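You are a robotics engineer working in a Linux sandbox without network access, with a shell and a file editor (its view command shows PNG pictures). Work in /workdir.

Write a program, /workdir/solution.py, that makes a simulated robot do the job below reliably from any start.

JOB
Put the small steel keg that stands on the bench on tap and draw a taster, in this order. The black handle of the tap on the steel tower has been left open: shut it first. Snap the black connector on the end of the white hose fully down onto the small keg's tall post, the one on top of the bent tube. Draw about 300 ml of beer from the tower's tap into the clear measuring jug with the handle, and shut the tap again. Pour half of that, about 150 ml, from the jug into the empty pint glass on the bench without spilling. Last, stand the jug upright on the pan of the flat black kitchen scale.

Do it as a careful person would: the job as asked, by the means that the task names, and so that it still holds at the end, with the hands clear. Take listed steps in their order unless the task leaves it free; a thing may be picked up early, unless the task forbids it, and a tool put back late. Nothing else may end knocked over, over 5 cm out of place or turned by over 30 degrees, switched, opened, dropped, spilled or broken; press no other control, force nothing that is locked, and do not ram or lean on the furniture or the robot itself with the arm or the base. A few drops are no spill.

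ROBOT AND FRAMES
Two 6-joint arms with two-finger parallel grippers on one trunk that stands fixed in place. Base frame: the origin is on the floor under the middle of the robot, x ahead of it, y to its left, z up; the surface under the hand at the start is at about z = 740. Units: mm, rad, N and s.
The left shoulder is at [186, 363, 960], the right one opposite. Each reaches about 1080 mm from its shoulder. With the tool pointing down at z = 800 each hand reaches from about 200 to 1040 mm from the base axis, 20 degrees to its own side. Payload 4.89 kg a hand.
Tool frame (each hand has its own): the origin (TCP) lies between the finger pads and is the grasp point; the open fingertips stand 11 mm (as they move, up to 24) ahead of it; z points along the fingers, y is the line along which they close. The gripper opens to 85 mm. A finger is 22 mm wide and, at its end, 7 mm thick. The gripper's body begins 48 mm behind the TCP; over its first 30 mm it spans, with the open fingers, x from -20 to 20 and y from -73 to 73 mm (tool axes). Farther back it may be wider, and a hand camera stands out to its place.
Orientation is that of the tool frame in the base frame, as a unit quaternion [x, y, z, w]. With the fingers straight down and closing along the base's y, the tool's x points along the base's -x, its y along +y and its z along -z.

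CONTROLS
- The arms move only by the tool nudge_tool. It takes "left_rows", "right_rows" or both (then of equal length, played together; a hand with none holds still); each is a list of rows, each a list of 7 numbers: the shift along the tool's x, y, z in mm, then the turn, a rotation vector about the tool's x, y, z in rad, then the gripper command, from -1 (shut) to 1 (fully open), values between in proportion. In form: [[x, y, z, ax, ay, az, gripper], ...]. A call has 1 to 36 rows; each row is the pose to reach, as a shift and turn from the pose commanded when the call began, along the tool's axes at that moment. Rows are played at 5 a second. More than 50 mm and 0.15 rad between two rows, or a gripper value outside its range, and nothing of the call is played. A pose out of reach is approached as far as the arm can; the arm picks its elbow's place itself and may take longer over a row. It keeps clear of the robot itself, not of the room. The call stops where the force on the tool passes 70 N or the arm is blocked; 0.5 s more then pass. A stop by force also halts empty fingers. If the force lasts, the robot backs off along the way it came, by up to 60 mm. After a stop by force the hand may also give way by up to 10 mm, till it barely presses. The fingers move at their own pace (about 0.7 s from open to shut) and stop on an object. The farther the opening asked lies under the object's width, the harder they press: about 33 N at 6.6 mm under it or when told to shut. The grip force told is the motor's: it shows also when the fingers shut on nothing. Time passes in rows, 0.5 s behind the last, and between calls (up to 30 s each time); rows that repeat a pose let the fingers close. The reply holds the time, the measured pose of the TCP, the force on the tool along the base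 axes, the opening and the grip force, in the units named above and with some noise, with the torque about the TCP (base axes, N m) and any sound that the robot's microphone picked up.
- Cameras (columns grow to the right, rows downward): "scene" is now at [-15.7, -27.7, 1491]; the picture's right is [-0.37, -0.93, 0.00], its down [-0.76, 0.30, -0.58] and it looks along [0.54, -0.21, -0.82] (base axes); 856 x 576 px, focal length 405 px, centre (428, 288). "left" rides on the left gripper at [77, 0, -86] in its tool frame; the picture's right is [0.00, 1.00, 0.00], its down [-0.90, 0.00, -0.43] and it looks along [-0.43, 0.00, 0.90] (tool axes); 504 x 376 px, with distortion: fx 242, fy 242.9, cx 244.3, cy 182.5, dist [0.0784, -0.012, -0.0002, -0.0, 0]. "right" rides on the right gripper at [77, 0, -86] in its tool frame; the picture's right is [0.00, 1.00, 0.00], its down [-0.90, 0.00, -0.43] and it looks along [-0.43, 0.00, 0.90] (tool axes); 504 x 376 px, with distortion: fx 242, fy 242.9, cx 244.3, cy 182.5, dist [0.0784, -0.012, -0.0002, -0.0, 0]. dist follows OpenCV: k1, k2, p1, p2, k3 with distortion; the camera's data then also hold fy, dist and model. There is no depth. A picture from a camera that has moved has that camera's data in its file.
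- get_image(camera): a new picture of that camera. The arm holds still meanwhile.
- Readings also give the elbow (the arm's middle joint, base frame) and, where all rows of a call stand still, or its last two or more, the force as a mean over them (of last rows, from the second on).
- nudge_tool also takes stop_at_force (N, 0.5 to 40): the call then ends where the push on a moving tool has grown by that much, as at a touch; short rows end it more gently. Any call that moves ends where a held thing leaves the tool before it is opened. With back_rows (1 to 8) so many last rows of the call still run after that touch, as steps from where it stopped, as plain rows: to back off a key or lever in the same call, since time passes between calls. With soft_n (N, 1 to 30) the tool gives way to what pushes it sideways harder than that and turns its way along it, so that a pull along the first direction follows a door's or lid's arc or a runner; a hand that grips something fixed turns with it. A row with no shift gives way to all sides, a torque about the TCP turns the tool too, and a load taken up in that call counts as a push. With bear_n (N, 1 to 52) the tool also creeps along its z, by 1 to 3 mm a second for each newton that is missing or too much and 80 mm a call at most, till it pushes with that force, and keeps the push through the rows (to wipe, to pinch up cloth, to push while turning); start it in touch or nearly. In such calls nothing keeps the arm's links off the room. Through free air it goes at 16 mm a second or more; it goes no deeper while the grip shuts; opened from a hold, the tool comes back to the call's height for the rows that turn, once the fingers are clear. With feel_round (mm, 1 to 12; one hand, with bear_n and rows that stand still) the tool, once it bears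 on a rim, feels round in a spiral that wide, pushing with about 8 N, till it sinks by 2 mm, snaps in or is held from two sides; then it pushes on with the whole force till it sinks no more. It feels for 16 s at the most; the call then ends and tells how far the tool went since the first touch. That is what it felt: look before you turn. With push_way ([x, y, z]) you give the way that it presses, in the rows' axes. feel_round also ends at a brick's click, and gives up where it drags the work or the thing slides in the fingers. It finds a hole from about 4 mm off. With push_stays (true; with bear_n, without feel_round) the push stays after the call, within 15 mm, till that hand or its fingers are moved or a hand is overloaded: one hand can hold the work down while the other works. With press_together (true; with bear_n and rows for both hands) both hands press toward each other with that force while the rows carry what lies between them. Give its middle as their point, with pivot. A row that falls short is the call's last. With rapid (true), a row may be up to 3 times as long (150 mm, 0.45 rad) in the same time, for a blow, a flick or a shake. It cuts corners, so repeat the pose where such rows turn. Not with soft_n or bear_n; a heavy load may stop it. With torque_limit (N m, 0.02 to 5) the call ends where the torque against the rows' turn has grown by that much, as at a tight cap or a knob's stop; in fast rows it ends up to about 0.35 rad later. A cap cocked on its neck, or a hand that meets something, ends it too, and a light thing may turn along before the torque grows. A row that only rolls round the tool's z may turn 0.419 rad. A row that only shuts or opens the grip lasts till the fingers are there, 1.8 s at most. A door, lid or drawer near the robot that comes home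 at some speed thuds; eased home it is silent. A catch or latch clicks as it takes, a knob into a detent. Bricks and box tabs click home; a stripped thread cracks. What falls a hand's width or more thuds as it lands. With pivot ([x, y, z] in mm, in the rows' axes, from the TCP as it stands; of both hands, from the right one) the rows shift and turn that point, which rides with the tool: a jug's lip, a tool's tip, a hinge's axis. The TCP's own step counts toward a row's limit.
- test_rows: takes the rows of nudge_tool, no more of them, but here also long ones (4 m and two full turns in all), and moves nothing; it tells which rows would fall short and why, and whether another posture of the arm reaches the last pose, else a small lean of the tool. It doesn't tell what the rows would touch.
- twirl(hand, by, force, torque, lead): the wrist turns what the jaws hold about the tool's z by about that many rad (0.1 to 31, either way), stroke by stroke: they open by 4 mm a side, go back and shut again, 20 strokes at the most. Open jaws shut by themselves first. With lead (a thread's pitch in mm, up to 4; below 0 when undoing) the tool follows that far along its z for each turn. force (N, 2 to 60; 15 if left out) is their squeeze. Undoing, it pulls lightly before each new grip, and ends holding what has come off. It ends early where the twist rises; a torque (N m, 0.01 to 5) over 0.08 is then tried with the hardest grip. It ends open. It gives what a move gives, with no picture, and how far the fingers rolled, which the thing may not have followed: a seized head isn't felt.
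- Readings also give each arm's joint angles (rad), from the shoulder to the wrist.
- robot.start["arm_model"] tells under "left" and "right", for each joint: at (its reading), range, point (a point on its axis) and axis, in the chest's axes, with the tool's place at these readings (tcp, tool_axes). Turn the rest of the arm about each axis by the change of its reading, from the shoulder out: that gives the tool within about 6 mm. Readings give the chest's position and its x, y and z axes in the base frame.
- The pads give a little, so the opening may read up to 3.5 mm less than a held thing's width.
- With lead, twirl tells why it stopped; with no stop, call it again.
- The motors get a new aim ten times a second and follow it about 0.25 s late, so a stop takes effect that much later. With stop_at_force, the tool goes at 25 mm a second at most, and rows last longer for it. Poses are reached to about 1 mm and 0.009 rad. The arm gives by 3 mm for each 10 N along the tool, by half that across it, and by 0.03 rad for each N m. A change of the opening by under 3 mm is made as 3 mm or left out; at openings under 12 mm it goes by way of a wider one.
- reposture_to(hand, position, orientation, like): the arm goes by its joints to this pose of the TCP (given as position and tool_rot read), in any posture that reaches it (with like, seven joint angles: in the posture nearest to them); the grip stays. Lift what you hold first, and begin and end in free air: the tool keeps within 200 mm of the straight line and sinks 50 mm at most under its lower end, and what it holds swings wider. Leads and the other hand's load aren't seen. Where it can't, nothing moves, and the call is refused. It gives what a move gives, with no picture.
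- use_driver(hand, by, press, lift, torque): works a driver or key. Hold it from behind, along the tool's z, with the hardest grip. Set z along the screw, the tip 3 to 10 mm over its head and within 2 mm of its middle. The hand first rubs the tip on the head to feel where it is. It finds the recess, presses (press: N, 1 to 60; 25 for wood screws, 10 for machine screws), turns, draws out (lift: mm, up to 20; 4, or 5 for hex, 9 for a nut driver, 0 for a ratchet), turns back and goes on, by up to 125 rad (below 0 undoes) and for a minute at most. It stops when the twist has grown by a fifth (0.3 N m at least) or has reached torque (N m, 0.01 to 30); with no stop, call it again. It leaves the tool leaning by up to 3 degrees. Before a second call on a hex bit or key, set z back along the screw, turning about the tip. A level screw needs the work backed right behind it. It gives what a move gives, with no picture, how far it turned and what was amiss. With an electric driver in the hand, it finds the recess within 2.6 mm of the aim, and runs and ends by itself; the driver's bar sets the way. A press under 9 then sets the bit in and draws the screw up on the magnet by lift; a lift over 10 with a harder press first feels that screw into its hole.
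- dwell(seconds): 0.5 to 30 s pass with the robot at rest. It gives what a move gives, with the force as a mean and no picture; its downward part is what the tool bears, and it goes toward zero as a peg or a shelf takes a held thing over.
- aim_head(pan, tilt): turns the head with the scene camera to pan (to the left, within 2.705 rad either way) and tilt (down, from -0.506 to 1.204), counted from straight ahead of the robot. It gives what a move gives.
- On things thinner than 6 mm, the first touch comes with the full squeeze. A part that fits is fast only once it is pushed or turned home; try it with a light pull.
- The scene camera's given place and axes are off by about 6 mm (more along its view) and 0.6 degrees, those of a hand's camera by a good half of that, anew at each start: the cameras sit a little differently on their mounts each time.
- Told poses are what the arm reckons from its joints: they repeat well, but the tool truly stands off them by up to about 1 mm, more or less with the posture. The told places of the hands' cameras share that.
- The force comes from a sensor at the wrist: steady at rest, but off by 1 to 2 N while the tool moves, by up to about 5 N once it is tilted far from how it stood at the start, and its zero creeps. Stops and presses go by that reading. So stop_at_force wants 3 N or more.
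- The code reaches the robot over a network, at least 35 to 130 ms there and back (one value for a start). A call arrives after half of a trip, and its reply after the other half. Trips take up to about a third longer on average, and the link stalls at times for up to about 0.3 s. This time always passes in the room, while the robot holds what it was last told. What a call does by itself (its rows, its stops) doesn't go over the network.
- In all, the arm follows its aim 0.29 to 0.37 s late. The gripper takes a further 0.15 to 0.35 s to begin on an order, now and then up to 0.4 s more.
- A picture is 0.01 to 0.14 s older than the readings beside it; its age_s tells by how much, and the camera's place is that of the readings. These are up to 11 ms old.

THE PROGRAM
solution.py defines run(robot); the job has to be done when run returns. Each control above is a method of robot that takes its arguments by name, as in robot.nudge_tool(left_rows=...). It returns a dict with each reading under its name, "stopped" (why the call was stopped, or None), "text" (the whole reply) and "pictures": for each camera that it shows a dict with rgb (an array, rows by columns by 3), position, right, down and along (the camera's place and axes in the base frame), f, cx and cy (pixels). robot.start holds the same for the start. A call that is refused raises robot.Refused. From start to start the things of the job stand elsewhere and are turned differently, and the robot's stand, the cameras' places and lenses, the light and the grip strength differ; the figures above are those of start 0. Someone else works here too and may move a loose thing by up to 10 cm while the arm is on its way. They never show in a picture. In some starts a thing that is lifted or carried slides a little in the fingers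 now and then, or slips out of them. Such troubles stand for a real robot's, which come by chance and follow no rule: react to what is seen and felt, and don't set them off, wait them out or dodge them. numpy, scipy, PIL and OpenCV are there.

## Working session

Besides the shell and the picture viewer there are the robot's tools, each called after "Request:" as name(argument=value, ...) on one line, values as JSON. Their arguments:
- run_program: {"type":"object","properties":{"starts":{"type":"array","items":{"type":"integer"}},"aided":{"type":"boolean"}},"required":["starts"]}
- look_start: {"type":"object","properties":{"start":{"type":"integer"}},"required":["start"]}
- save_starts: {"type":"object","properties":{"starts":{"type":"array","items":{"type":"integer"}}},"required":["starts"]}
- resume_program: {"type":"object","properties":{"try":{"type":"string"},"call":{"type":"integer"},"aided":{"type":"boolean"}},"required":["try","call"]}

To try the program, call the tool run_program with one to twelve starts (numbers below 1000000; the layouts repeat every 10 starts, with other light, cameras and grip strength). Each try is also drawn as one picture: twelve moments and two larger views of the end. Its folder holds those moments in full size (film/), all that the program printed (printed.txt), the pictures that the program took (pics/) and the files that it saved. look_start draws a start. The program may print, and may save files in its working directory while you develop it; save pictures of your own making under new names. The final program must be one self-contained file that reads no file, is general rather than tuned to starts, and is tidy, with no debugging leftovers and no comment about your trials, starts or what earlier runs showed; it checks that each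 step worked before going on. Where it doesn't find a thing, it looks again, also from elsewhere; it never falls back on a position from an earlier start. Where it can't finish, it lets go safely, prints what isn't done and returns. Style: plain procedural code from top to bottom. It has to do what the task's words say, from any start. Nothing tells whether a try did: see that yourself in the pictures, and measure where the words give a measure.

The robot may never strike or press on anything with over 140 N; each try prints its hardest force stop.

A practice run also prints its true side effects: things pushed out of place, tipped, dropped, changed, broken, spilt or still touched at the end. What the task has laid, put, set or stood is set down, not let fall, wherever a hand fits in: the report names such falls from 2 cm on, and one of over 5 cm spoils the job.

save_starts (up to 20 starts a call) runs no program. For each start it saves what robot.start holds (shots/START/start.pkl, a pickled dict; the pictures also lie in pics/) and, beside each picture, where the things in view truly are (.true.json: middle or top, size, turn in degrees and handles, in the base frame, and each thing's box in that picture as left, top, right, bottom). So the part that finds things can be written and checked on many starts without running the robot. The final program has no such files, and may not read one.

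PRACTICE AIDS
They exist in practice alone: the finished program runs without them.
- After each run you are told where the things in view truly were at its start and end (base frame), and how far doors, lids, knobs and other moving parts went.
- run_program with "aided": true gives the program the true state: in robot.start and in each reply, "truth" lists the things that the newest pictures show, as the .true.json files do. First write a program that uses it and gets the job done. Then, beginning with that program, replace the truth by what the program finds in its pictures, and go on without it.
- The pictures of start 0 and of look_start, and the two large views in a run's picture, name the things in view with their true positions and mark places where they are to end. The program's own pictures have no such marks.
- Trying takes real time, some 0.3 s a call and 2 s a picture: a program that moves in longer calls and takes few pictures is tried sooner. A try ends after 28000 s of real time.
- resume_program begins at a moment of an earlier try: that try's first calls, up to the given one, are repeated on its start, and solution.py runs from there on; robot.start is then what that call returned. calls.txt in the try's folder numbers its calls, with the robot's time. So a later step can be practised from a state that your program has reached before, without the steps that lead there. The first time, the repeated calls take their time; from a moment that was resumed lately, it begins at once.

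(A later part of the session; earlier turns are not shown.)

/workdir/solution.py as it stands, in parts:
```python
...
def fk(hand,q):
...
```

View /workdir/tmp/v.png

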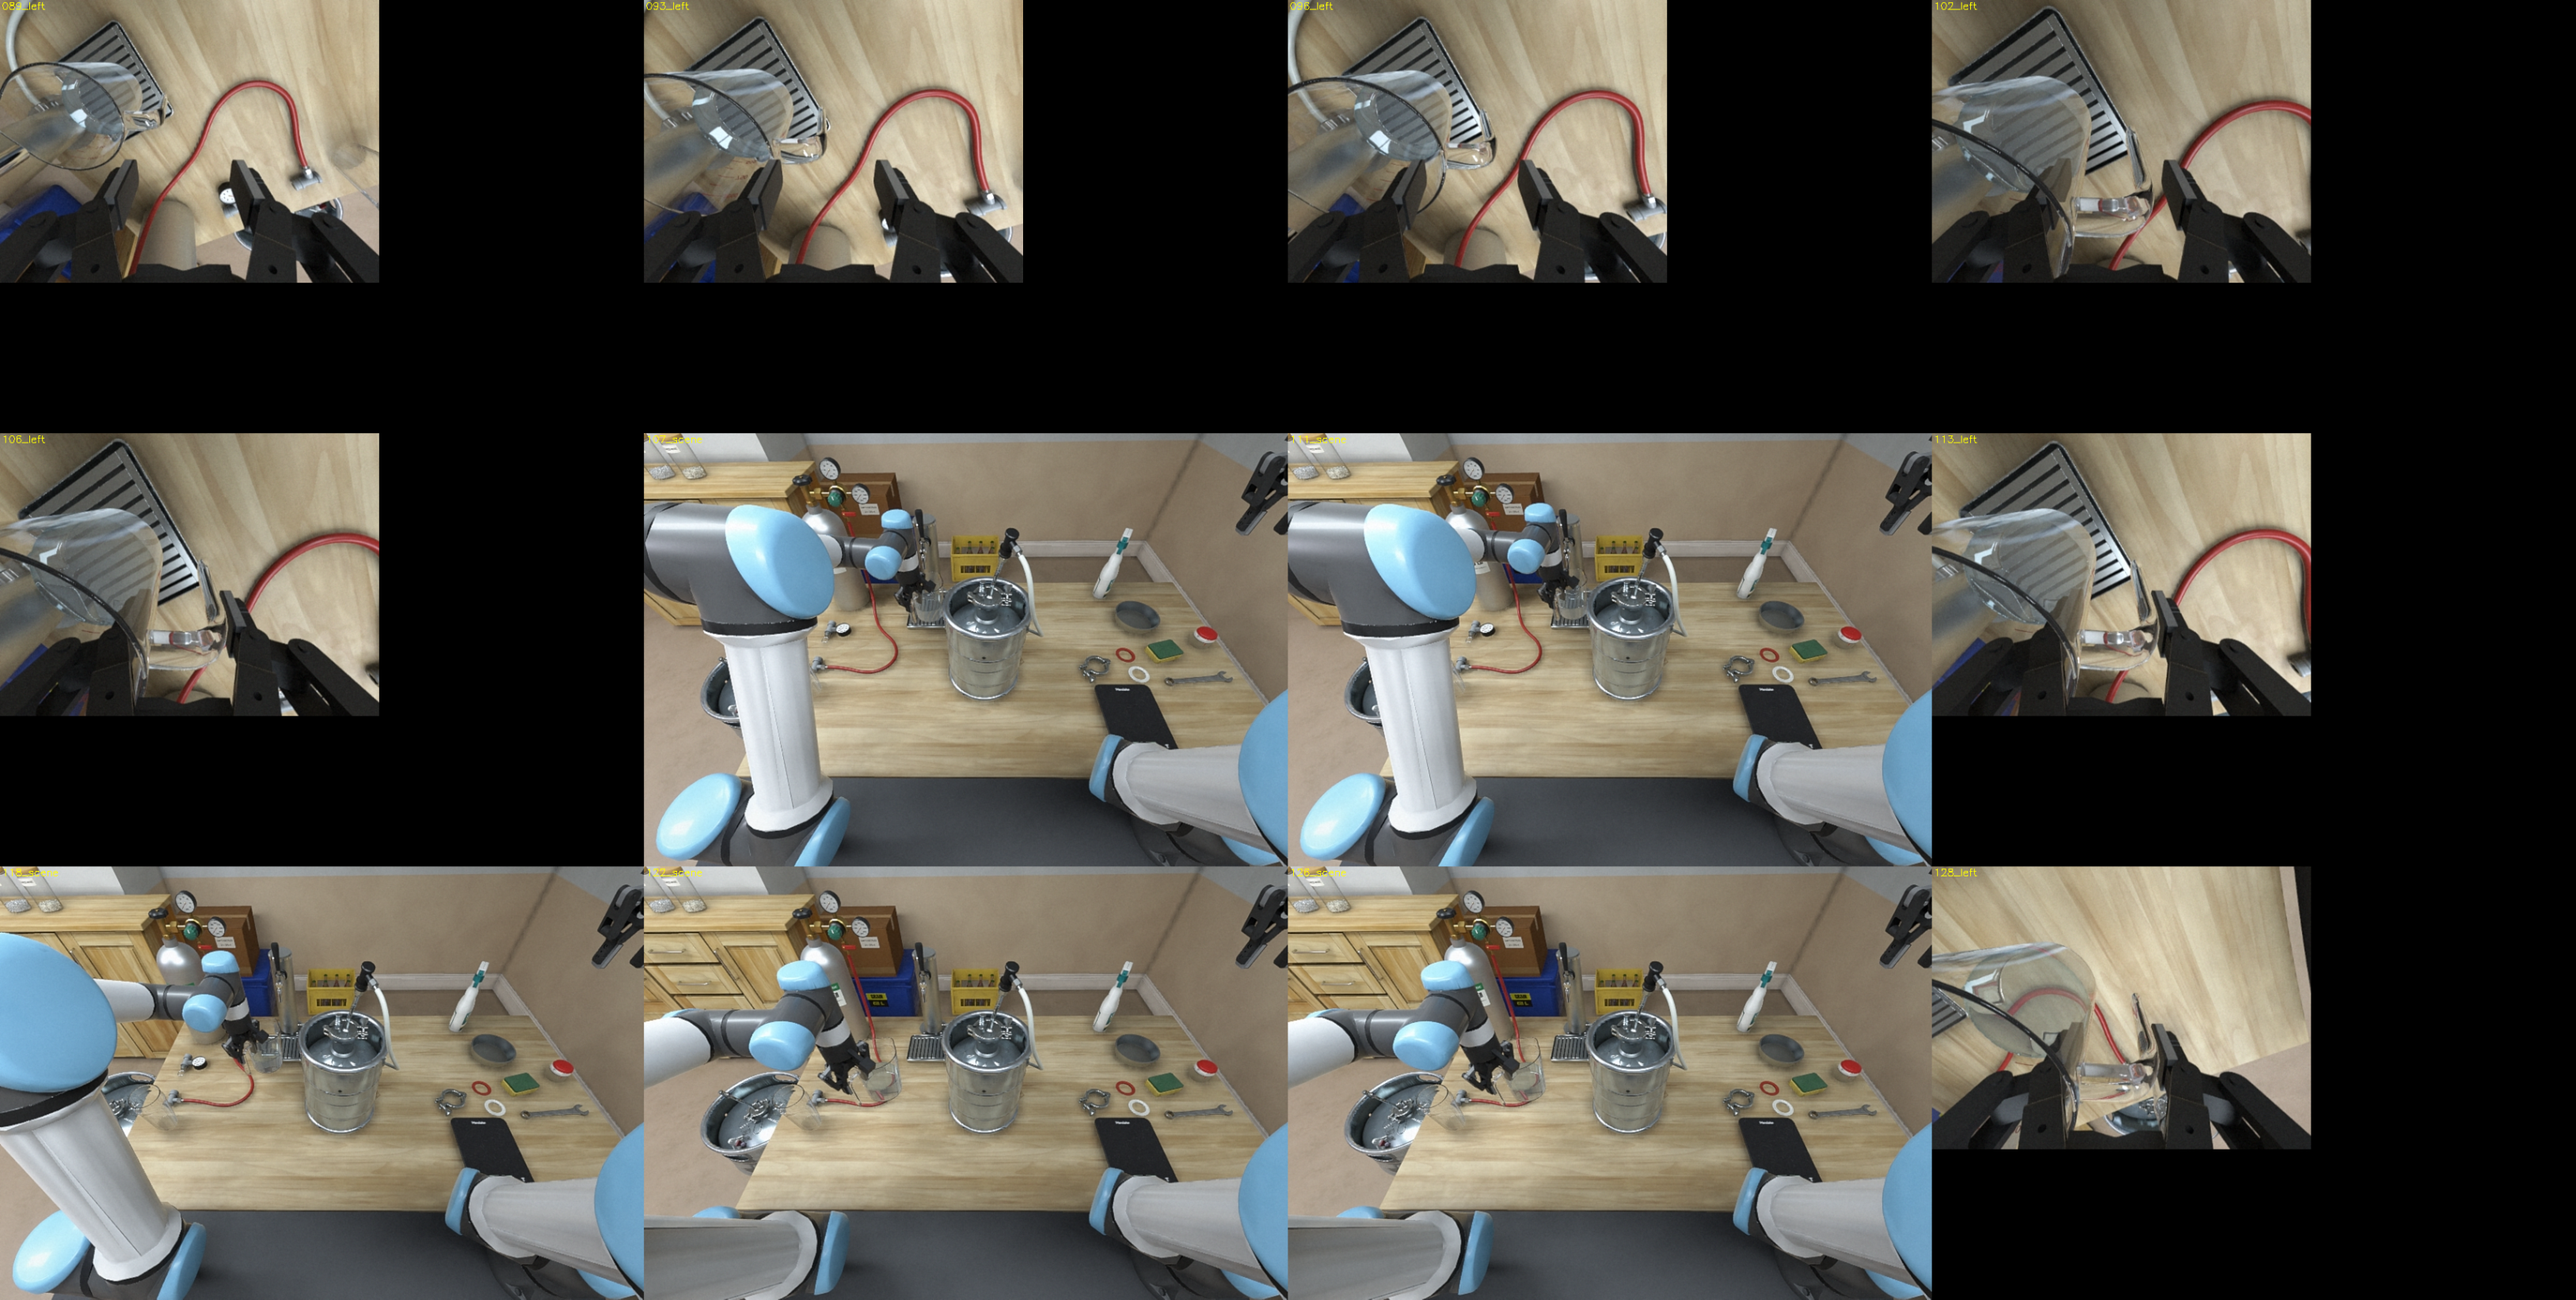

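```bash
mkdir -p /workdir/src; cd /workdir/src; cat > a_motion.py <<'EOF'
"""Puts the small keg on tap, draws 300 ml, pours half of it into the pint glass and stands the jug on the scale."""
import cv2
import numpy as np
from scipy.optimize import least_squares
from scipy.spatial.transform import Rotation

X, Y, Z = np.eye(3)
BENCH = 740.0

# The arms
SIDE = {'left': -1, 'right': 1}
ARM_BASE = {'left': np.array([60.0, 420, 960]), 'right': np.array([60.0, -420, 960])}
UPPER_ARM, FOREARM, WRIST_OFFSET, WRIST_LINK, TOOL_LENGTH = 425.0, 392.0, 134.0, 100.0, 242.0
JOINT_LOW = np.array([-2.9, -1.6, 0.25, -1.1, 0.2, -3.0])
JOINT_HIGH = np.array([2.9, 1.9, 2.82, 4.7, 2.9, 3.0])
HAND_BALLS = np.array([[0, 0, -110, 45], [0, 35, -60, 40], [0, -35, -60, 40], [0, 38, -15, 22], [0, -38, -15, 22],
                       [0, 25, 8, 18], [0, -25, 8, 18], [80, 0, -92, 26], [60, 0, -120, 22]], float)
CAMERA_AT, CAMERA_LEAN = np.array([77.0, 0, -86]), 0.446

readings = {}
aims = {}
grips = {}
loads = {}
obstacles = {}


# ---------------------------------------------------------------- geometry

def unit(v):
    return np.asarray(v, float) / np.linalg.norm(v)


def heading(angle):
    return np.array([np.cos(angle), np.sin(angle), 0])


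def turn(axis, angle):
    return cv2.Rodrigues(unit(axis) * angle)[0]


def frame(z, x):
    """Axes with the given z, and with x as near to the given one as it can be."""
    z = unit(z)
    x = unit(x - z * (z @ x))
    return np.column_stack([x, np.cross(z, x), z])


def turn_between(first, second):
    return Rotation.from_matrix(first.T @ second).as_rotvec()


# ---------------------------------------------------------------- kinematics and clearance

def forward(hand, q):
    """The tool's place and axes at these joint angles, and the corners of the arm from the shoulder out."""
    out, across = heading(SIDE[hand] * q[0]), SIDE[hand] * heading(SIDE[hand] * q[0] + np.pi / 2)
    pitch = q[1] + q[2] - q[3]
    link = np.cos(pitch) * out - np.sin(pitch) * Z
    z = np.cos(q[4]) * across - np.sin(q[4]) * (np.sin(pitch) * out + np.cos(pitch) * Z)
    elbow = ARM_BASE[hand] + UPPER_ARM * (np.sin(q[1]) * out + np.cos(q[1]) * Z)
    wrist = elbow + FOREARM * (np.sin(q[1] + q[2]) * out + np.cos(q[1] + q[2]) * Z)
    centre = wrist + WRIST_OFFSET * across + WRIST_LINK * link
    corners = [ARM_BASE[hand] + WRIST_OFFSET * across, elbow + WRIST_OFFSET * across, elbow, wrist,
               wrist + WRIST_OFFSET * across, centre]
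    return centre + TOOL_LENGTH * z, frame(z, turn(z, SIDE[hand] * q[5]) @ -link), corners


def inverse(hand, place, axes):
    """The joint angles for a pose in the arm's usual posture, or None if it is out of reach."""
    side, z = SIDE[hand], axes[:, 2]
    centre = place - TOOL_LENGTH * z - ARM_BASE[hand]
    if np.hypot(*centre[:2]) <= WRIST_OFFSET:
        return None
    yaw = np.arctan2(centre[1], centre[0]) - side * np.arcsin(WRIST_OFFSET / np.hypot(*centre[:2]))
    out, across = heading(yaw), side * heading(yaw + np.pi / 2)
    pitch = np.arctan2(-z @ out, -z[2])
    link = np.cos(pitch) * out - np.sin(pitch) * Z
    wrist = centre - WRIST_LINK * link
    fold = ((wrist @ out) ** 2 + wrist[2] ** 2 - UPPER_ARM ** 2 - FOREARM ** 2) / (2 * UPPER_ARM * FOREARM)
    if abs(fold) > 1:
        return None
    elbow = np.arccos(fold)
    shoulder = np.arctan2(wrist @ out, wrist[2]) - np.arctan2(FOREARM * np.sin(elbow), UPPER_ARM + FOREARM * fold)
    q = np.array([side * yaw, shoulder, elbow, (shoulder + elbow - pitch + 1.3) % (2 * np.pi) - 1.3,
                  np.arccos(np.clip(across @ z, -1, 1)),
                  side * np.arctan2(np.cross(axes[:, 0], link) @ z, -link @ axes[:, 0])])
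    return q if np.all((q > JOINT_LOW) & (q < JOINT_HIGH)) else None


def joints(hand):
    return np.delete(np.array(readings[hand + '_joint angles'], float), 2)


def rod(start, end, radius, count):
    return np.column_stack([np.linspace(start, end, count), np.full(count, radius)])


def arm_balls(hand, q, load):
    """Balls (x, y, z, radius) that cover the upper arm, the forearm, and the wrist with the hand and its load."""
    place, axes, (shoulder, outer_elbow, elbow, wrist, knee, centre) = forward(hand, q)
    carried = HAND_BALLS if load is None else np.vstack([HAND_BALLS, load])
    far = np.vstack([rod(wrist, knee, 48, 3), rod(1.2 * knee - 0.2 * centre, centre, 46, 3),
                     rod(centre - 20 * axes[:, 2], centre + 90 * axes[:, 2], 46, 3),
                     np.column_stack([place + carried[:, :3] @ axes.T, carried[:, 3]])])
    return rod(shoulder, outer_elbow, 62, 8), rod(elbow, wrist, 48, 8), far


def gap_between(first, second):
    apart = np.linalg.norm(first[:, None, :3] - second[None, :, :3], axis=2)
    return (apart - first[:, None, 3] - second[None, :, 3]).min()


def clearance(hand, q, load=None, ignore=()):
    """The least gap between the arm with its load and the bench, the known things on it and the robot itself."""
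    if q is None:
        return -np.inf
    upper, fore, far = arm_balls(hand, q, load)
    other = 'left' if hand == 'right' else 'right'
    balls = np.vstack([fore, far])
    columns = [(*base[:2], 75, 0, 1030) for base in ARM_BASE.values()] + [(-60, 0, 110, 0, 1580)]
    columns = np.array(columns + [c for name in obstacles if name not in ignore for c in obstacles[name]])
    aside = np.linalg.norm(balls[:, None, :2] - columns[:, :2], axis=2) - columns[:, 2]
    above = np.maximum(balls[:, 2:3] - columns[:, 4], columns[:, 3] - balls[:, 2:3])
    outside = np.where((aside > 0) & (above > 0), np.hypot(aside, above), np.maximum(aside, above))
    return min((outside - balls[:, 3:]).min(), (balls[:, 2] - balls[:, 3]).min() - BENCH, gap_between(far, upper),
               gap_between(far[9:], fore[:-1]), gap_between(balls, np.vstack(arm_balls(other, joints(other), None))))


# ---------------------------------------------------------------- motion

def note(reply):
    readings.update(reply)
    return reply


def pose(hand):
    return np.array(readings[hand + '_position'], float), Rotation.from_quat(readings[hand + '_tool_rot']).as_matrix()


def play(robot, hand, poses, **options):
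    """Runs the tool through the poses, a row each. False if it was stopped on the way."""
    while poses:
        place, axes = aims[hand]
        rows = [[*(axes.T @ (p - place)), *turn_between(axes, r), grips[hand]] for p, r in poses[:36]]
        rows = rows[:next((k for k, row in enumerate(rows) if np.linalg.norm(row[3:6]) > 2.2), len(rows))]
        reply = note(robot.nudge_tool(**{hand + '_rows': np.array(rows).tolist()}, **options))
        cut_short = bool(reply['stopped']) or 'out of reach' in reply['text']
        aims[hand] = pose(hand) if cut_short or 'bear_n' in options else poses[len(rows) - 1]
        if cut_short:
            return False
        poses = poses[len(rows):]
    return True


def line(start, end, step):
    """Poses from start to end on a straight line, at most step mm apart."""
    swing = turn_between(start[1], end[1])
    count = int(max(np.linalg.norm(end[0] - start[0]) / step, np.linalg.norm(swing) / min(0.11, step / 200))) + 1
    return [(start[0] + (end[0] - start[0]) * k / count, start[1] @ cv2.Rodrigues(swing * k / count)[0])
            for k in range(1, count + 1)]


def glide(robot, hand, place, axes=None, step=25, **options):
    end = (place, aims[hand][1] if axes is None else axes)
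    return play(robot, hand, line(aims[hand], end, step) + [end], **options)


def set_grip(robot, hand, width):
    grips[hand] = width / 42.5 - 1
    play(robot, hand, [aims[hand]] * 4)


def joint_path(hand, corners, step):
    path = []
    for start, end in zip(corners, corners[1:]):
        places, axes = zip(*[forward(hand, q)[:2] for q in np.linspace(start, end, 9)])
        count = int(8 * max(np.linalg.norm(np.diff(places, axis=0), axis=1).max() / step,
                            max(np.linalg.norm(turn_between(a, b)) for a, b in zip(axes, axes[1:])) / 0.11)) + 1
        path += list(np.linspace(start, end, count + 1)[1:])
    return path


def plan_route(hand, start, goal, step):
    """A path in joint angles that keeps clear of all that is known, directly or by a detour, and its least gap."""
    def shifted(q, shift):
        place, axes, _ = forward(hand, q)
        return inverse(hand, place + shift, axes)

    load = loads.get(hand)
    wanted = min(35, clearance(hand, start, load) - 3, clearance(hand, goal, load) - 3)
    shifts = [np.array([ahead, 0, up]) for up in (0, 70, 150, 250, 350) for ahead in (0, -80, 80, -160)][1:]
    detours = [[]] + [via for shift in shifts for via in ([shifted((start + goal) / 2, shift)],
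                                                          [shifted(start, shift)], [shifted(goal, shift)],
                                                          [shifted(start, shift), shifted(goal, shift)])]
    best = None, -np.inf
    for via in detours:
        if all(q is not None for q in via):
            path = joint_path(hand, [start, *via, goal], step)
            gap = min(clearance(hand, q, load) for q in path)
            best = max(best, (path, gap), key=lambda option: option[1])
            if gap >= wanted:
                break
    return best


def travel(robot, hand, place, axes, step=40):
    """Takes the tool through free air to a pose. False if there is no clear way or it was stopped."""
    start, goal = inverse(hand, *aims[hand]), inverse(hand, place, axes)
    if goal is None:
        return False
    start = joints(hand) if start is None else start
    path, gap = plan_route(hand, start, goal, step)
    if gap < min(5, clearance(hand, start, loads.get(hand)) - 5):
        return False
    poses = [forward(hand, q)[:2] for q in path]
    return play(robot, hand, line(aims[hand], poses[0], step) + poses[1:] + [(place, axes)], )


EOF
cat > x_dbg.py <<'EOF'
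np.set_printoptions(precision=2,suppress=True,linewidth=150)
def boot(robot):
    note(robot.start)
    for h in SIDE: aims[h]=pose(h); grips[h]=1.0
def show(h,tag=''):
    r=readings; print(tag,r['time_s'],'p',r[h+'_position'],'F',r[h+'_contact_force'],r.get(h+'_mean force') or '','M',r[h+'_moment'],'w',r[h+'_width'],(r['stopped'] or '')[:100],[l for l in r['text'].split('\n') if l.startswith('heard') or 'reach' in l] or '')
def snap(robot,cam):
    note(robot.dwell(seconds=0.5)); return note(robot.get_image(camera=cam))['pictures'][cam]
def things():
    T=readings.get('truth',[]); T=T['things'] if isinstance(T,dict) else T
    return {t['name']:t for t in T}
def truth(robot,name='measuring jug',cam='scene'):
    note(robot.get_image(camera=cam)); t=things().get(name)
    print('   T',t and {k:v for k,v in t.items() if k not in('box','size','name')}); return t
def known(off=np.zeros(2)):
    o={'keg':[(508,-45,120,0,1065),(508,-45,60,0,1110),(478,-72,25,0,1260),(415,-125,55,0,1240)],
       'tap':[(895,150,45,0,1060),(830,150,28,945,1130),(785,150,14,940,1010)],
       'back':[(890,y,100,0,1260) for y in (330,410,490,570)]}
    for k,v in o.items(): obstacles[k]=[(c[0]+off[0],c[1]+off[1],*c[2:]) for c in v]
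EOF
cat > mk.sh <<'EOF'
#!/bin/bash
cd /workdir/src; cat "$@" > ../solution.py
EOF
chmod +x mk.sh; cat > t1.py <<'EOF'
exec(open('a_motion.py').read()); exec(open('x_dbg.py').read())
import sys,time; sys.path.insert(0,'../tmp'); import kin
rng=np.random.default_rng(0)
for h in SIDE:
    for k in range(200):
        q=rng.uniform(JOINT_LOW,JOINT_HIGH); q[0]*=0.4; q[1]=abs(q[1])*0.5
        p,R,_=forward(h,q); p2,R2,_=kin.fk(h,q); assert abs(p-p2).max()<1e-6 and abs(R-R2).max()<1e-6
        q2=inverse(h,p,R)
        if q2 is None or abs(q-q2).max()>1e-6: print(h,q,q2)
readings['right_joint angles']=[-0.3,0,0,1.5,1.5,1.57,0]; readings['left_joint angles']=[-0.3,0,0,1.5,1.5,1.57,0]
known(); t=time.time()
for k in range(100): clearance('left',np.array([0,0,1.5,1.5,1.57,0]))
print(time.time()-t)
u=unit([-0.23,-0.17,0.96]); top=np.array([483.7,-67.7,1180])+29*u
for al in (5,0):
  R=frame([np.sin(np.radians(al)),0,-np.cos(np.radians(al))],-X); p=np.array([387,-251,766.2]); mouth=R.T@(np.array([401.5,-251,752.5])-p)
  print(inverse('right',p,R),clearance('right',inverse('right',p,R),ignore=['keg']))
  for b in (0,20,30,40,50,65,80,100):
    R2=frame(-u,turn(Z,-np.radians(b))@-Y)@frame(X,-Y).T@R
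    q=inverse('right',top-R2@mouth,R2); print(b,q,clearance('right',q,ignore=['keg']),R2[:,2])
EOF
python3 t1.py | tail -30
```

```text
0.04046916961669922
[0.11 0.25 2.59 2.92 1.58 0.11] 0.2304424152661113
0 None -inf [-0.95  0.01 -0.32]
20 [ 0.18  0.69  0.64  0.05  1.04 -0.09] 126.78215063174551 [-0.9   0.35 -0.25]
30 [ 0.13  0.59  0.84  0.11  0.91 -0.11] 140.42412819198344 [-0.84  0.51 -0.2 ]
40 [ 0.07  0.5   1.02  0.16  0.79 -0.13] 153.05949437130124 [-0.74  0.65 -0.15]
50 [ 0.02  0.4   1.18  0.18  0.66 -0.16] 161.96798191620465 [-0.62  0.78 -0.1 ]
65 [-0.05  0.28  1.4   0.16  0.46 -0.23] 172.9410752096431 [-0.4   0.92 -0.02]
80 [-0.09  0.18  1.57 -0.01  0.25 -0.44] 179.99711513938124 [-0.15  0.99  0.05]
100 None -inf [0.19 0.97 0.13]
[0.1  0.24 2.53 2.77 1.57 0.1 ] 0.20000000000015916
0 None -inf [-0.97  0.   -0.23]
20 [ 0.19  0.74  0.61 -0.04  1.04 -0.14] 121.43019897843655 [-0.93  0.34 -0.16]
30 [ 0.13  0.64  0.81  0.02  0.92 -0.17] 134.21235733403756 [-0.86  0.5  -0.12]
40 [ 0.08  0.54  0.99  0.06  0.8  -0.21] 145.9587361817391 [-0.76  0.64 -0.07]
50 [ 0.03  0.46  1.15  0.07  0.67 -0.27] 156.4089074555506 [-0.64  0.77 -0.02]
65 [-0.04  0.34  1.37  0.01  0.48 -0.4 ] 166.87508673385844 [-0.42  0.9   0.06]
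80 [-0.09  0.27  1.54 -0.24  0.29 -0.72] 173.83706426031955 [-0.17  0.98  0.13]
100 None -inf [0.17 0.96 0.21]
```

```bash
cd /workdir/src; cat > e9.py <<'EOF'
JUG_BALLS=np.array([[r*np.cos(a),r*np.sin(a),z,22] for z,r in ((20,30),(70,34),(125,38)) for a in np.arange(6)*np.pi/3]+[[-58,0,135,14],[95,0,35,16],[95,0,80,16]],float)
def grasp(side): return np.array([79.,0,113]),frame(-Z,side*Y)
def tool_for(foot,J,g): return foot+J@g[0],J@g[1]
def load_for(g): return np.column_stack([(JUG_BALLS[:,:3]-g[0])@g[1],JUG_BALLS[:,3]])
def pour_pose(glass,a,th,g):
    h=heading(a); J=frame(Z,h)@turn(Y,-np.radians(th))
    back=np.interp(th,[0,30,52,60,90],[75,45,14,12,10]); up=np.interp(th,[0,30,52,62,90],[55,50,32,24,20])
    lip=glass+back*h+up*Z
    return tool_for(lip-J@np.array([-71,0,145.]),J,g)
def wig(robot,tag):
    p,R=aims['left']; out=[]
    for k in range(5):
        play(robot,'left',[(p+4*Z,R),(p+4*Z,R),(p+2*Z,R),(p,R),(p,R)]); note(robot.dwell(seconds=0.6)); out.append(readings['left_mean force'][2])
    print('W',tag,np.array(out),np.mean(out).round(2))
def run(robot):
    boot(robot); known(); grips['left']=-1; g=grasp(1); loads['left']=load_for(g)
    glass=np.array([437,501,890.]); obstacles['glass']=[(437,501,44,0,890)]
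    print(travel(robot,'right',np.array([250,-800,1200.]),frame(-Z,-X)))
    note(robot.aim_head(pan=-0.3,tilt=1.0))
    best=[]
    for a in np.arange(24)*np.pi/12:
        qs=[inverse('left',*pour_pose(glass,a,th,g)) for th in range(0,86,12)]
        c=min(clearance('left',q,loads['left'],['glass']) for q in qs)
        if c>-100: best.append((min(c,60)-30*np.abs(np.diff(qs,axis=0)).max(),a)); print(round(np.degrees(a)),round(c),np.abs(np.diff(qs,axis=0)).max().round(2),end='; ')
    a=max(best)[1]; print('\nheading',np.degrees(a))
    def scale():
        p,R=tool_for(np.array([358,-460,758.]),frame(Z,heading(1.9)),g)
        print(travel(robot,'left',p+50*Z,R,step=35),end=' '); glide(robot,'left',p+12*Z); wig(robot,'held'); glide(robot,'left',p-6*Z,step=2,stop_at_force=8); show('left','set')
        set_grip(robot,'left',66); wig(robot,'free'); snap(robot,'scene'); t=things().get('measuring jug'); print(t['centre'],t['yaw'])
        glide(robot,'left',p,step=5); set_grip(robot,'left',0); glide(robot,'left',p+50*Z,step=10)
    scale()
    for end in (63,69,73,77):
        print(travel(robot,'left',*pour_pose(glass,a,0,g),step=35))
        play(robot,'left',[pour_pose(glass,a,th,g) for th in list(range(4,52,4))+list(np.arange(52,end+.1,1))+[end]*15]); show('left','tilt'); truth(robot); snap(robot,'left')
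        play(robot,'left',[pour_pose(glass,a,th,g) for th in list(range(end,0,-4))+[0]])
        scale()
EOF
./mk.sh a_motion.py x_dbg.py e9.py; tail -1 ../runs/016_start1/calls.txt
```

```text
104 175.3 s get_image
```

Request:
resume_program(try="016_start1", call=104, aided=true)

```text
start 1: the program ran to its end; ended at 485 s after 170 calls; force stops 2, the hardest at 70 N; side effects: small keg was pushed out of place; small clamp was pushed out of place; picture: runs/017_start1/film.png
truly, at the start (base frame, mm): tap handle middle [788.0, 150.0, 1074.0], turned to 32.0 degrees (shut 0.0, open 32.0); small keg beer post middle [480.0, -70.0, 1194.0], turned to 0.0 degrees (shut 0.0, open 180.0); measuring jug middle [295.0, 171.0, 812.0], turned -3.0 degrees; pint glass middle [437.0, 501.0, 815.0], turned 180.0 degrees; kitchen scale pan top [358.0, -470.0, 758.0], turned -90.0 degrees; small keg gas post middle [516.0, -32.0, 1081.0], turned to 0.0 degrees (shut 0.0, open 180.0); small keg clamp middle [492.0, -45.0, 1057.0], turned -98.0 degrees; small keg clamp swing bolt middle [507.0, -91.0, 1057.0], turned to 0.1 degrees (shut 0.0, open 95.0); small keg clamp jaw middle [530.0, -48.0, 1057.0], turned to -0.2 degrees (shut 0.0, open 115.0); small keg clamp wing nut middle [538.0, -96.0, 1057.0], turned to 4.8 degrees (shut 0.0, open 2520.0); small keg cap middle [508.0, -45.0, 983.0], turned 0.0 degrees
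truly, at the end (base frame, mm): tap handle middle [820.0, 150.0, 1083.0], turned to 0.0 degrees (shut 0.0, open 32.0); small keg beer post middle [502.0, -141.0, 1194.0], turned to 0.0 degrees (shut 0.0, open 180.0); measuring jug middle [492.0, 117.0, 812.0], turned -174.0 degrees; pint glass middle [437.0, 501.0, 815.0], turned 180.0 degrees; kitchen scale pan top [358.0, -470.0, 758.0], turned -90.0 degrees; small keg middle [523.0, -109.0, 898.0], turned 15.0 degrees; small keg cap middle [522.0, -109.0, 983.0], turned 15.0 degrees; small keg clamp middle [507.0, -113.0, 1057.0], turned -83.0 degrees; small keg gas post middle [526.0, -94.0, 1081.0], turned to 0.0 degrees (shut 0.0, open 180.0); small keg clamp jaw middle [544.0, -106.0, 1057.0], turned to -0.2 degrees (shut 0.0, open 115.0); small keg clamp swing bolt middle [533.0, -154.0, 1057.0], turned to 0.2 degrees (shut 0.0, open 95.0); small keg clamp wing nut middle [564.0, -150.0, 1057.0], turned to 6.3 degrees (shut 0.0, open 2520.0); beer line middle [631.0, -127.0, 907.0]; black beer disconnect collar middle [501.0, -142.0, 1200.0], slid to -0.0 (shut 0.0, open 4.0); black beer disconnect middle [487.0, -155.0, 1213.0], turned -139.0 degrees; spare clamp wing nut middle [476.0, -388.0, 750.0], turned to 42.2 degrees (shut 0.0, open 2520.0)
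truly, parts that move: tap handle turns from 0 (shut) to 32 (open) degrees: 32 at the start, 0 to 32 on the way, 0 at the end; small keg beer post turns from 0 (shut) to 180 (open) degrees: 0 at the start, 0 to 0 on the way, 0 at the end; small keg gas post turns from 0 (shut) to 180 (open) degrees: 0 at the start, 0 to 0 on the way, 0 at the end; small keg clamp swing bolt turns from 0 (shut) to 95 (open) degrees: 0.1 at the start, 0.1 to 0.2 on the way, 0.2 at the end; small keg clamp jaw turns from 0 (shut) to 115 (open) degrees: -0.2 at the start, -0.2 to -0.2 on the way, -0.2 at the end; small keg clamp wing nut turns from 0 (shut) to 2520 (open) degrees: 4.8 at the start, 4.8 to 6.3 on the way, 6.3 at the end; gas shut-off lever turns from 0 (shut) to 90 (open) degrees: 0 at the start, 0 to 0 on the way, 0 at the end; regulator knob turns from 0 (shut) to 300 (open) degrees: 0 at the start, 0 to 0 on the way, 0 at the end
492.0, 117.0, 812.0] -174.0
True
tilt 241.2 p [363.9, 424.2, 1036.3] F [1.9, -2.1, 2.1] [2.04, -2.24, 1.82] M [0.19, -0.09, -0.35] w 0.0  
   T {'centre': [492.0, 117.0, 812.0], 'yaw': -174.0, 'tilt': 0, 'foot_top_z': [740.0, 885.0], 'handles': [[413.0, 109.0, 820.0]]}
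False W held [-0.56  0.04 -0.1  -0.72  0.22] -0.22
set 267.7 p [305.0, 18.7, 901.5] F [0.7, -0.2, -0.7] [0.51, -0.39, 0.22] M [0.02, 0.1, -0.01] w 0.0  ['left hand out of reach, approached as far as the arm can: row 7 (row 7: joint 6 at its end (1 is at the shoulder); short by 4.0 mm and 0.017 rad)']
W free [-0.24 -0.22 -0.46 -0.24  0.38] -0.16
[492.0, 117.0, 812.0] -174.0
True
tilt 304.7 p [369.7, 434.5, 1040.9] F [2.0, -2.8, 2.1] [2.15, -2.84, 2.17] M [0.19, -0.12, -0.44] w 0.0  
   T {'centre': [492.0, 117.0, 812.0], 'yaw': -174.0, 'tilt': 0, 'foot_top_z': [740.0, 885.0], 'handles': [[413.0, 109.0, 820.0]]}
False W held [-0.22 -0.61  0.36 -0.4  -0.11] -0.2
set 331.6 p [305.0, 18.8, 898.8] F [0.0, -0.1, -0.4] [0.31, -0.47, -0.11] M [0.03, 0.02, -0.01] w 0.0  ['left hand out of reach, approached as far as the arm can: row 7 (row 7: joint 6 at its end (1 is at the shoulder); short by 4.0 mm and 0.017 rad)']
W free [-0.15  0.46 -0.03 -0.06 -0.19] 0.01
[492.0, 117.0, 812.0] -174.0
True
tilt 369.1 p [377.8, 439.6, 1047.3] F [1.9, -2.6, 1.9] [1.81, -2.65, 2.07] M [0.15, -0.14, -0.43] w 0.0  
   T {'centre': [492.0, 117.0, 812.0], 'yaw': -174.0, 'tilt': 0, 'foot_top_z': [740.0, 885.0], 'handles': [[413.0, 109.0, 820.0]]}
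False W held [-0.29  0.05 -0.28 -0.06 -0.27] -0.17
set 396.2 p [304.9, 18.3, 899.4] F [0.5, 0.1, -0.6] [0.52, -0.91, -0.27] M [-0.02, 0.08, -0.02] w 0.0  ['left hand out of reach, approached as far as the arm can: row 7 (row 7: joint 6 at its end (1 is at the shoulder); short by 4.0 mm and 0.017 rad)']
W free [-0.06  0.13  0.22  0.37  0.03] 0.14
[492.0, 117.0, 812.0] -174.0
True
tilt 434.6 p [384.6, 446.5, 1052.9] F [1.9, -2.8, 2.5] [1.87, -2.83, 2.42] M [0.18, -0.24, -0.44] w 0.0  
   T {'centre': [492.0, 117.0, 812.0], 'yaw': -174.0, 'tilt': 0, 'foot_top_z': [740.0, 885.0], 'handles': [[413.0, 109.0, 820.0]]}
False W held [ 0.11 -0.32 -0.26 -0.6   0.3 ] -0.15
set 461.8 p [305.3, 18.2, 899.3] F [0.4, 0.2, 0.1] [0.64, -0.12, 0.3] M [-0.03, 0.06, -0.01] w 0.0  ['left hand out of reach, approached as far as the arm can: row 7 (row 7: joint 6 at its end (1 is at the shoulder); short by 4.0 mm and 0.017 rad)']
W free [-0.24 -0.11 -0.11  0.18 -0.27] -0.11
[492.0, 117.0, 812.0] -174.0
```

```bash
cd /workdir/src; head -c 900 ../runs/017_start1/printed.txt; python3 - <<'EOF'
s=open('a_motion.py').read()
i=s.index("    shifts = [np.array"); j=s.index("    best = None, -np.inf")
s=s[:i]+'''    shifts = sorted((np.array([ahead, 0, up]) for up in (0, 80, 160, 260, 380) for ahead in (0, 90, -90, -180, -280)),
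                    key=np.linalg.norm)[1:]
    shares = [[0.5], [0], [1], [0.25], [0.75], [0, 1], [0.25, 0.75]]
    detours = [[]] + [[shifted(start + (goal - start) * share, shift) for share in some]
                      for shift in shifts for some in shares]
'''+s[j:]
s=s.replace("+ [(place, axes)], )","+ [(place, axes)])")
open('a_motion.py','w').write(s)
s=open('e9.py').read()
s=s.replace("print(travel(robot,'left',p+50*Z,R,step=35),end=' ')","assert travel(robot,'left',p+50*Z,R,step=35)").replace("print(travel(robot,'left',*pour_pose(glass,a,0,g),step=35))","assert travel(robot,'left',*pour_pose(glass,a,0,g),step=35)")
open('e9.py','w').write(s)
EOF
cat > t2.py <<'EOF'
for f in ('a_motion.py','x_dbg.py','e9.py'): exec(open(f).read())
import time
known(); g=grasp(1); loads['left']=load_for(g)
readings['right_joint angles']=np.insert(inverse('right',np.array([250,-800,1200.]),frame(-Z,-X)),2,0)
q0=inverse('left',*tool_for(np.array([500,250,850.]),frame(Z,heading(2.6)),g))
for a in (1.4,1.9,2.3):
    q1=inverse('left',*tool_for(np.array([358,-460,808.]),frame(Z,heading(a)),g)); print(q0,q1,clearance('left',q1,loads['left']))
    if q1 is None: continue
    t=time.time(); path,gap=plan_route('left',q0,q1,35); print(len(path),gap,time.time()-t); print(np.array([forward('left',q)[0] for q in path[::4]]).round().tolist())
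EOF
python3 t2.py
```

```text
True
0 12 0.6; 15 0 0.54; 30 11 0.48; 45 44 0.44; 60 4 0.44; 75 -23 0.49; 120 27 0.54; 135 29 0.36; 150 41 0.29; 165 -33 0.32; 180 -94 0.39; 195 -78 0.39; 210 -8 0.27; 225 58 0.24; 240 58 0.26; 255 58 0.25; 
heading 224.99999999999997
False W held [-0.43 -0.13  0.09 -0.25 -0.06] -0.16
set 201.4 p [398.7, 63.0, 938.3] F [0.1, 0.2, -0.3] [0.22, -0.21, -0.06] M [0.0, 0.02, 0.0] w 0.0 stopped in row 11 (left hand): the force on the tool changed by as much as was asked; the commanded  
W free [-3.39 -4.4  -3.16 -3.32 -2.05] -3.26
[492.0, 117.0, 812.0] -174.0
True
tilt 241.2 p [363.9, 424.2, 1036.3] F [1.9, -2.1, 2.1] [2.04, -2.24, 1.82] M [0.19, -0.09, -0.35] w 0.0  
   T {'centre': [492.0, 117.0, 812.0], 'yaw': -174.0, 'tilt': 0, 'foot_top_z': [740.0, 885.0], 'handles': [[413.0, 109.0, 820.0]]}
False W held [-0.56  0.04 -0.1  -0.72  0.22] -0.22
set 267.7 p [305.0, 18.7, 901.5] F [0.7, -0.2, [-0.01 -0.19  2.22  2.03  1.57  1.02] [1.04 1.01 0.63 1.63 1.57 0.87] -68.15927781487011
42 -68.15927781487011 0.826770544052124
[[424.0, 291.0, 991.0], [364.0, 291.0, 1098.0], [381.0, 254.0, 1158.0], [428.0, 186.0, 1192.0], [463.0, 100.0, 1209.0], [477.0, -1.0, 1210.0], [466.0, -110.0, 1195.0], [424.0, -220.0, 1165.0], [353.0, -319.0, 1121.0], [298.0, -386.0, 1055.0], [358.0, -386.0, 948.0]]
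[-0.01 -0.19  2.22  2.03  1.57  1.02] [1.09 0.97 0.71 1.67 1.57 1.42] -39.62646401800591
30 -47.7061076261278 2.1225340366363525
[[412.0, 266.0, 969.0], [316.0, 190.0, 990.0], [243.0, 139.0, 1010.0], [265.0, 43.0, 1030.0], [259.0, -71.0, 1023.0], [216.0, -189.0, 989.0], [252.0, -292.0, 967.0], [318.0, -370.0, 933.0]]
[-0.01 -0.19  2.22  2.03  1.57  1.02] [1.12 0.99 0.66 1.65 1.57 1.85] -18.100745157824093
37 -34.66794739829204 2.1074304580688477
[[444.0, 272.0, 987.0], [466.0, 184.0, 1088.0], [443.0, 93.0, 1189.0], [378.0, 17.0, 1285.0], [283.0, -28.0, 1369.0], [288.0, -105.0, 1336.0], [316.0, -196.0, 1252.0], [328.0, -279.0, 1153.0], [324.0, -348.0, 1042.0], [305.0, -401.0, 921.0]]
```

```bash
cd /workdir/src; cat > t2.py <<'EOF'
for f in ('a_motion.py','x_dbg.py','e9.py'): exec(open(f).read())
known()
park={'right':(np.array([250,-800,1200.]),frame(-Z,-X)),'left':(np.array([250,800,1200.]),frame(-Z,-X))}
for h in SIDE: readings[h+'_joint angles']=np.insert(inverse(h,*park[h]),2,0); print(readings[h+'_joint angles'])
for spot in ([270,0,760],[270,60,760],[270,-60,760],[300,120,760],[270,-200,760]):
  print(spot)
  for h in SIDE:
    for side in (1,-1):
      g=grasp(side)
      print('  ',h,side,[int(max(-99,clearance(h,inverse(h,*tool_for(np.array(spot)+30*Z,frame(Z,heading(a)),g)),load_for(g)))) for a in np.arange(12)*np.pi/6])
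for side in (1,-1):
      g=grasp(side); h='right'
      print('scale',h,side,[int(max(-99,clearance(h,inverse(h,*tool_for(np.array([358,-470,800.]),frame(Z,heading(a)),g)),load_for(g)))) for a in np.arange(12)*np.pi/6])
EOF
python3 t2.py
```

```text
[-1.43 -0.2   0.    1.6   1.4   1.57 -1.43]
[-1.43 -0.2   0.    1.6   1.4   1.57 -1.43]
[270, 0, 760]
   left 1 [-28, 12, 48, 48, 48, 48, 48, -99, 35, -1, -15, -20]
   left -1 [-28, -15, -99, 48, 48, 48, 48, 48, 48, 48, -3, -20]
   right 1 [-33, -48, -26, 4, 31, 48, 48, 48, 35, -1, -99, -20]
   right -1 [-33, -48, -26, 4, 31, -99, 48, 48, 48, 48, -3, -20]
[270, 60, 760]
   left 1 [2, 48, 48, 47, 48, 48, 48, -99, 48, 14, 4, -12]
   left -1 [2, 3, -99, 47, 48, 48, 48, 48, 48, 48, 21, -12]
   right 1 [-56, -29, 0, 29, 48, 46, 38, 48, 48, 14, -1, -40]
   right -1 [-56, -29, 0, 29, 48, -99, 38, 48, 48, 31, -1, -40]
[270, -60, 760]
   left 1 [-35, -14, 39, 44, 47, 32, 38, -99, 42, -14, -29, -48]
   left -1 [-35, -30, -16, 24, 47, 32, 38, 44, 48, 44, 0, -48]
   right 1 [-35, -14, -12, 9, 41, 32, 39, 44, 42, -14, -99, -48]
   right -1 [-35, -30, -16, 9, 41, -99, 39, 44, 48, 44, 0, -48]
[300, 120, 760]
   left 1 [29, 48, 48, 48, 48, 48, 48, 48, 40, 8, 4, -6]
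   left -1 [8, 21, 48, 48, 48, 48, 48, 48, 48, 48, 4, -6]
   right 1 [-43, -18, 9, 35, 48, 48, 48, 32, 9, -19, -50, -57]
   right -1 [-43, -18, 9, 35, 48, -99, 48, 32, 9, -19, -50, -57]
[270, -200, 760]
   left 1 [-18, -45, -3, 44, 48, 48, 23, -99, -6, -31, -60, -55]
   left -1 [-18, -99, -21, -15, 38, 48, 45, 12, -6, -31, -60, -55]
   right 1 [-14, -45, -3, 44, 48, 48, 45, 36, 48, -99, 28, -22]
   right -1 [-13, -45, -21, -15, -99, 48, 45, 36, 45, 48, 48, 36]
scale right 1 [57, 58, 57, 57, 58, 50, 49, -99, 58, 58, 58, 58]
scale right -1 [57, 58, 57, 57, 58, 50, 49, 47, 58, 58, 58, 58]
```

```bash
cd /workdir/src; python3 - <<'EOF'
s=open('e9.py').read()
s=s[:s.index("def run(robot)")]
open('x_jug.py','w').write(s)
EOF
cat > e9.py <<'EOF'
PARK={'right':(np.array([250,-800,1200.]),frame(-Z,-X)),'left':(np.array([250,800,1200.]),frame(-Z,-X))}
def put(robot,h,foot,a,g,w=False):
    p,R=tool_for(foot,frame(Z,heading(a)),g)
    assert travel(robot,h,p+40*Z,R,step=35); glide(robot,h,p+10*Z)
    if w: wig(robot,'held')
    glide(robot,h,p-6*Z,step=2,stop_at_force=7); show(h,'set')
    set_grip(robot,h,68); loads.pop(h)
    if w: wig(robot,'free')
    glide(robot,h,p+70*Z); obstacles['jug']=[(*foot[:2],62,0,foot[2]+145)]
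def take(robot,h,g):
    t=truth(robot); a=np.radians(t['yaw']); foot=np.array(t['centre'][:2]+[t['foot_top_z'][0]])-15.5*heading(a)
    p,R=tool_for(foot,frame(Z,heading(a)),g); grips[h]=0.7
    assert travel(robot,h,p+70*Z,R); glide(robot,h,p,step=15); set_grip(robot,h,0); glide(robot,h,p+40*Z,step=10); show(h,'took'); obstacles.pop('jug'); loads[h]=load_for(g)
def run(robot):
    boot(robot); known(); grips['left']=-1; g=grasp(1); loads['left']=load_for(g)
    glass=np.array([437,501,890.]); obstacles['glass']=[(437,501,44,0,890)]
    assert travel(robot,'right',*PARK['right'])
    note(robot.aim_head(pan=-0.1,tilt=1.0))
    a=np.radians(235); spot=np.array([275,30,740.])
    for end in (64,70,74,78):
        assert travel(robot,'left',*pour_pose(glass,a,0,g),step=35)
        assert play(robot,'left',[pour_pose(glass,a,th,g) for th in list(range(4,52,4))+list(np.arange(52,end+.1,1))+[end]*15]); show('left','tilt'); truth(robot); snap(robot,'left')
        assert play(robot,'left',[pour_pose(glass,a,th,g) for th in list(range(end,0,-4))+[0]])
        put(robot,'left',spot,2.4,g,True); assert travel(robot,'left',np.array([350,600,1250.]),frame(-Z,-X))
        take(robot,'right',g); put(robot,'right',np.array([358,-470,758.]),4.4,g); assert travel(robot,'right',*PARK['right'])
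        if end==78: truth(robot); break
        take(robot,'right',g); put(robot,'right',spot,2.4,g); assert travel(robot,'right',*PARK['right']); take(robot,'left',g)
EOF
./mk.sh a_motion.py x_dbg.py x_jug.py e9.py
```

```text
(no output)
```

Request:
resume_program(try="016_start1", call=104, aided=true)

```text
start 1: the program crashed; ended at 475 s after 119 calls; force stops 1, the hardest at 70 N; side effects: none; picture: runs/018_start1/film.png
truly, at the start (base frame, mm): tap handle middle [788.0, 150.0, 1074.0], turned to 32.0 degrees (shut 0.0, open 32.0); small keg beer post middle [480.0, -70.0, 1194.0], turned to 0.0 degrees (shut 0.0, open 180.0); measuring jug middle [295.0, 171.0, 812.0], turned -3.0 degrees; pint glass middle [437.0, 501.0, 815.0], turned 180.0 degrees; kitchen scale pan top [358.0, -470.0, 758.0], turned -90.0 degrees; small keg gas post middle [516.0, -32.0, 1081.0], turned to 0.0 degrees (shut 0.0, open 180.0); small keg clamp middle [492.0, -45.0, 1057.0], turned -98.0 degrees; small keg clamp swing bolt middle [507.0, -91.0, 1057.0], turned to 0.1 degrees (shut 0.0, open 95.0); small keg clamp jaw middle [530.0, -48.0, 1057.0], turned to -0.2 degrees (shut 0.0, open 115.0); small keg clamp wing nut middle [538.0, -96.0, 1057.0], turned to 4.8 degrees (shut 0.0, open 2520.0); small keg cap middle [508.0, -45.0, 983.0], turned 0.0 degrees
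truly, at the end (base frame, mm): tap handle middle [820.0, 150.0, 1083.0], turned to 0.0 degrees (shut 0.0, open 32.0); small keg beer post middle [480.0, -70.0, 1194.0], turned to 0.0 degrees (shut 0.0, open 180.0); measuring jug middle [325.0, -601.0, 820.0], turned -81.0 degrees; pint glass middle [437.0, 501.0, 815.0], turned 180.0 degrees; kitchen scale pan top [358.0, -470.0, 758.0], turned -90.0 degrees; kitchen scale tare button middle [254.0, -525.0, 759.0], slid to -0.0 (shut 0.0, open 2.0); kitchen scale middle [340.0, -470.0, 749.0], turned -90.0 degrees; white spare gasket middle [495.0, -550.0, 742.0], turned -90.0 degrees; spare clamp jaw middle [505.0, -427.0, 749.0], turned to -0.1 degrees (shut 0.0, open 115.0); spare clamp wing nut middle [476.0, -388.0, 750.0], turned to 42.2 degrees (shut 0.0, open 2520.0); spanner middle [475.0, -730.0, 745.0], turned -84.0 degrees; red spare gasket middle [575.0, -535.0, 742.0], turned -90.0 degrees; sponge middle [580.0, -660.0, 756.0]; spare clamp middle [540.0, -412.0, 749.0], turned 109.0 degrees
truly, parts that move: tap handle turns from 0 (shut) to 32 (open) degrees: 32 at the start, 0 to 32 on the way, 0 at the end; small keg beer post turns from 0 (shut) to 180 (open) degrees: 0 at the start, 0 to 0 on the way, 0 at the end; small keg gas post turns from 0 (shut) to 180 (open) degrees: 0 at the start, 0 to 0 on the way, 0 at the end; small keg clamp swing bolt turns from 0 (shut) to 95 (open) degrees: 0.1 at the start, 0.1 to 0.2 on the way, 0.2 at the end; small keg clamp jaw turns from 0 (shut) to 115 (open) degrees: -0.2 at the start, -0.2 to -0.2 on the way, -0.2 at the end; small keg clamp wing nut turns from 0 (shut) to 2520 (open) degrees: 4.8 at the start, 4.8 to 5.4 on the way, 5.4 at the end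; grey gas disconnect collar slides from 0 (shut) to 4 (open) mm: -0 at the start, -0 to -0 on the way, -0 at the end; bleeder pull ring slides from 0 (shut) to 5 (open) mm: -0 at the start, -0 to -0 on the way, -0 at the end
.0, -489.0, 830.0], 'yaw': -111.0, 'tilt': 0, 'foot_top_z': [758.0, 903.0], 'handles': [[319.0, -564.0, 838.0]]}
took 303.5 p [325.3, -548.5, 911.0] F [-0.2, 0.4, -4.0] [-0.6, 0.47, 1.37] M [-0.31, 0.08, -0.02] w 48.8  
set 321.8 p [217.4, 83.4, 854.5] F [0.7, 0.0, -2.3] [-0.6, 0.47, 1.37] M [0.05, 0.04, 0.0] w 48.8 stopped in row 6 (right hand): the force on the tool changed by as much as was asked; the commanded  
   T {'centre': [262.0, 41.0, 812.0], 'yaw': 137.0, 'tilt': 0, 'foot_top_z': [740.0, 885.0], 'handles': [[203.0, 96.0, 820.0]]}
took 345.8 p [216.0, 82.3, 894.2] F [0.2, -0.1, -4.2] [0.82, -0.14, 0.15] M [0.2, 0.22, -0.01] w 48.8  
tilt 360.7 p [383.7, 423.4, 1043.5] F [2.0, -2.8, -1.1] [1.87, -2.76, -1.13] M [0.23, -0.13, -0.4] w 48.1  
   T {'centre': [364.0, 398.0, 967.0], 'yaw': -144.0, 'tilt': 73, 'foot_top_z': [858.0, 1077.0], 'handles': [[348.0, 389.0, 1046.0]]}
W held [6.72 7.07 7.02 7.4  6.51] 6.94
set 388.1 p [216.7, 81.9, 865.6] F [0.9, -0.2, -1.8] [-1.55, 2.12, 6.51] M [0.05, 0.15, -0.02] w 48.1 stopped in row 4 (left hand): the force on the tool changed by as much as was asked; the commanded p 
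W free [-0.21  0.09  0.07 -0.11 -0.14] -0.06
   T {'centre': [264.0, 41.0, 812.0], 'yaw': 132.0, 'tilt': 0, 'foot_top_z': [740.0, 885.0], 'handles': [[210.0, 101.0, 820.0]]}
took 426.6 p [221.3, 88.4, 896.9] F [0.5, 0.3, -2.6] [-0.03, -0.12, -0.34] M [0.09, 0.2, -0.01] w 49.2  
set 444.2 p [334.2, -544.2, 877.5] F [-0.3, 0.6, -1.1] [-0.03, -0.12, -0.34] M [-0.2, -0.08, 0.0] w 48.8 stopped in row 3 (right hand): the force on the tool changed by as much as was asked; the commanded  
   T {'centre': [351.0, -486.0, 830.0], 'yaw': -106.0, 'tilt': 0, 'foot_top_z': [758.0, 903.0], 'handles': [[329.0, -563.0, 838.0]]}
took 469.9 p [334.2, -546.4, 910.5] F [0.5, 0.3, -3.0] [-0.05, 0.29, 0.08] M [-0.21, 0.12, -0.02] w 49.2  
Traceback (most recent call last):
  File "solution.py", line 279, in run
    take(robot,'right',g); put(robot,'right',spot,2.4,g); assert travel(robot,'right',*PARK['right']); take(robot,'left',g)
                           ~~~^^^^^^^^^^^^^^^^^^^^^^^^^^
  File "solution.py", line 256, in put
    assert travel(robot,h,p+40*Z,R,step=35); glide(robot,h,p+10*Z)
           ~~~~~~^^^^^^^^^^^^^^^^^^^^^^^^^^
AssertionError
```

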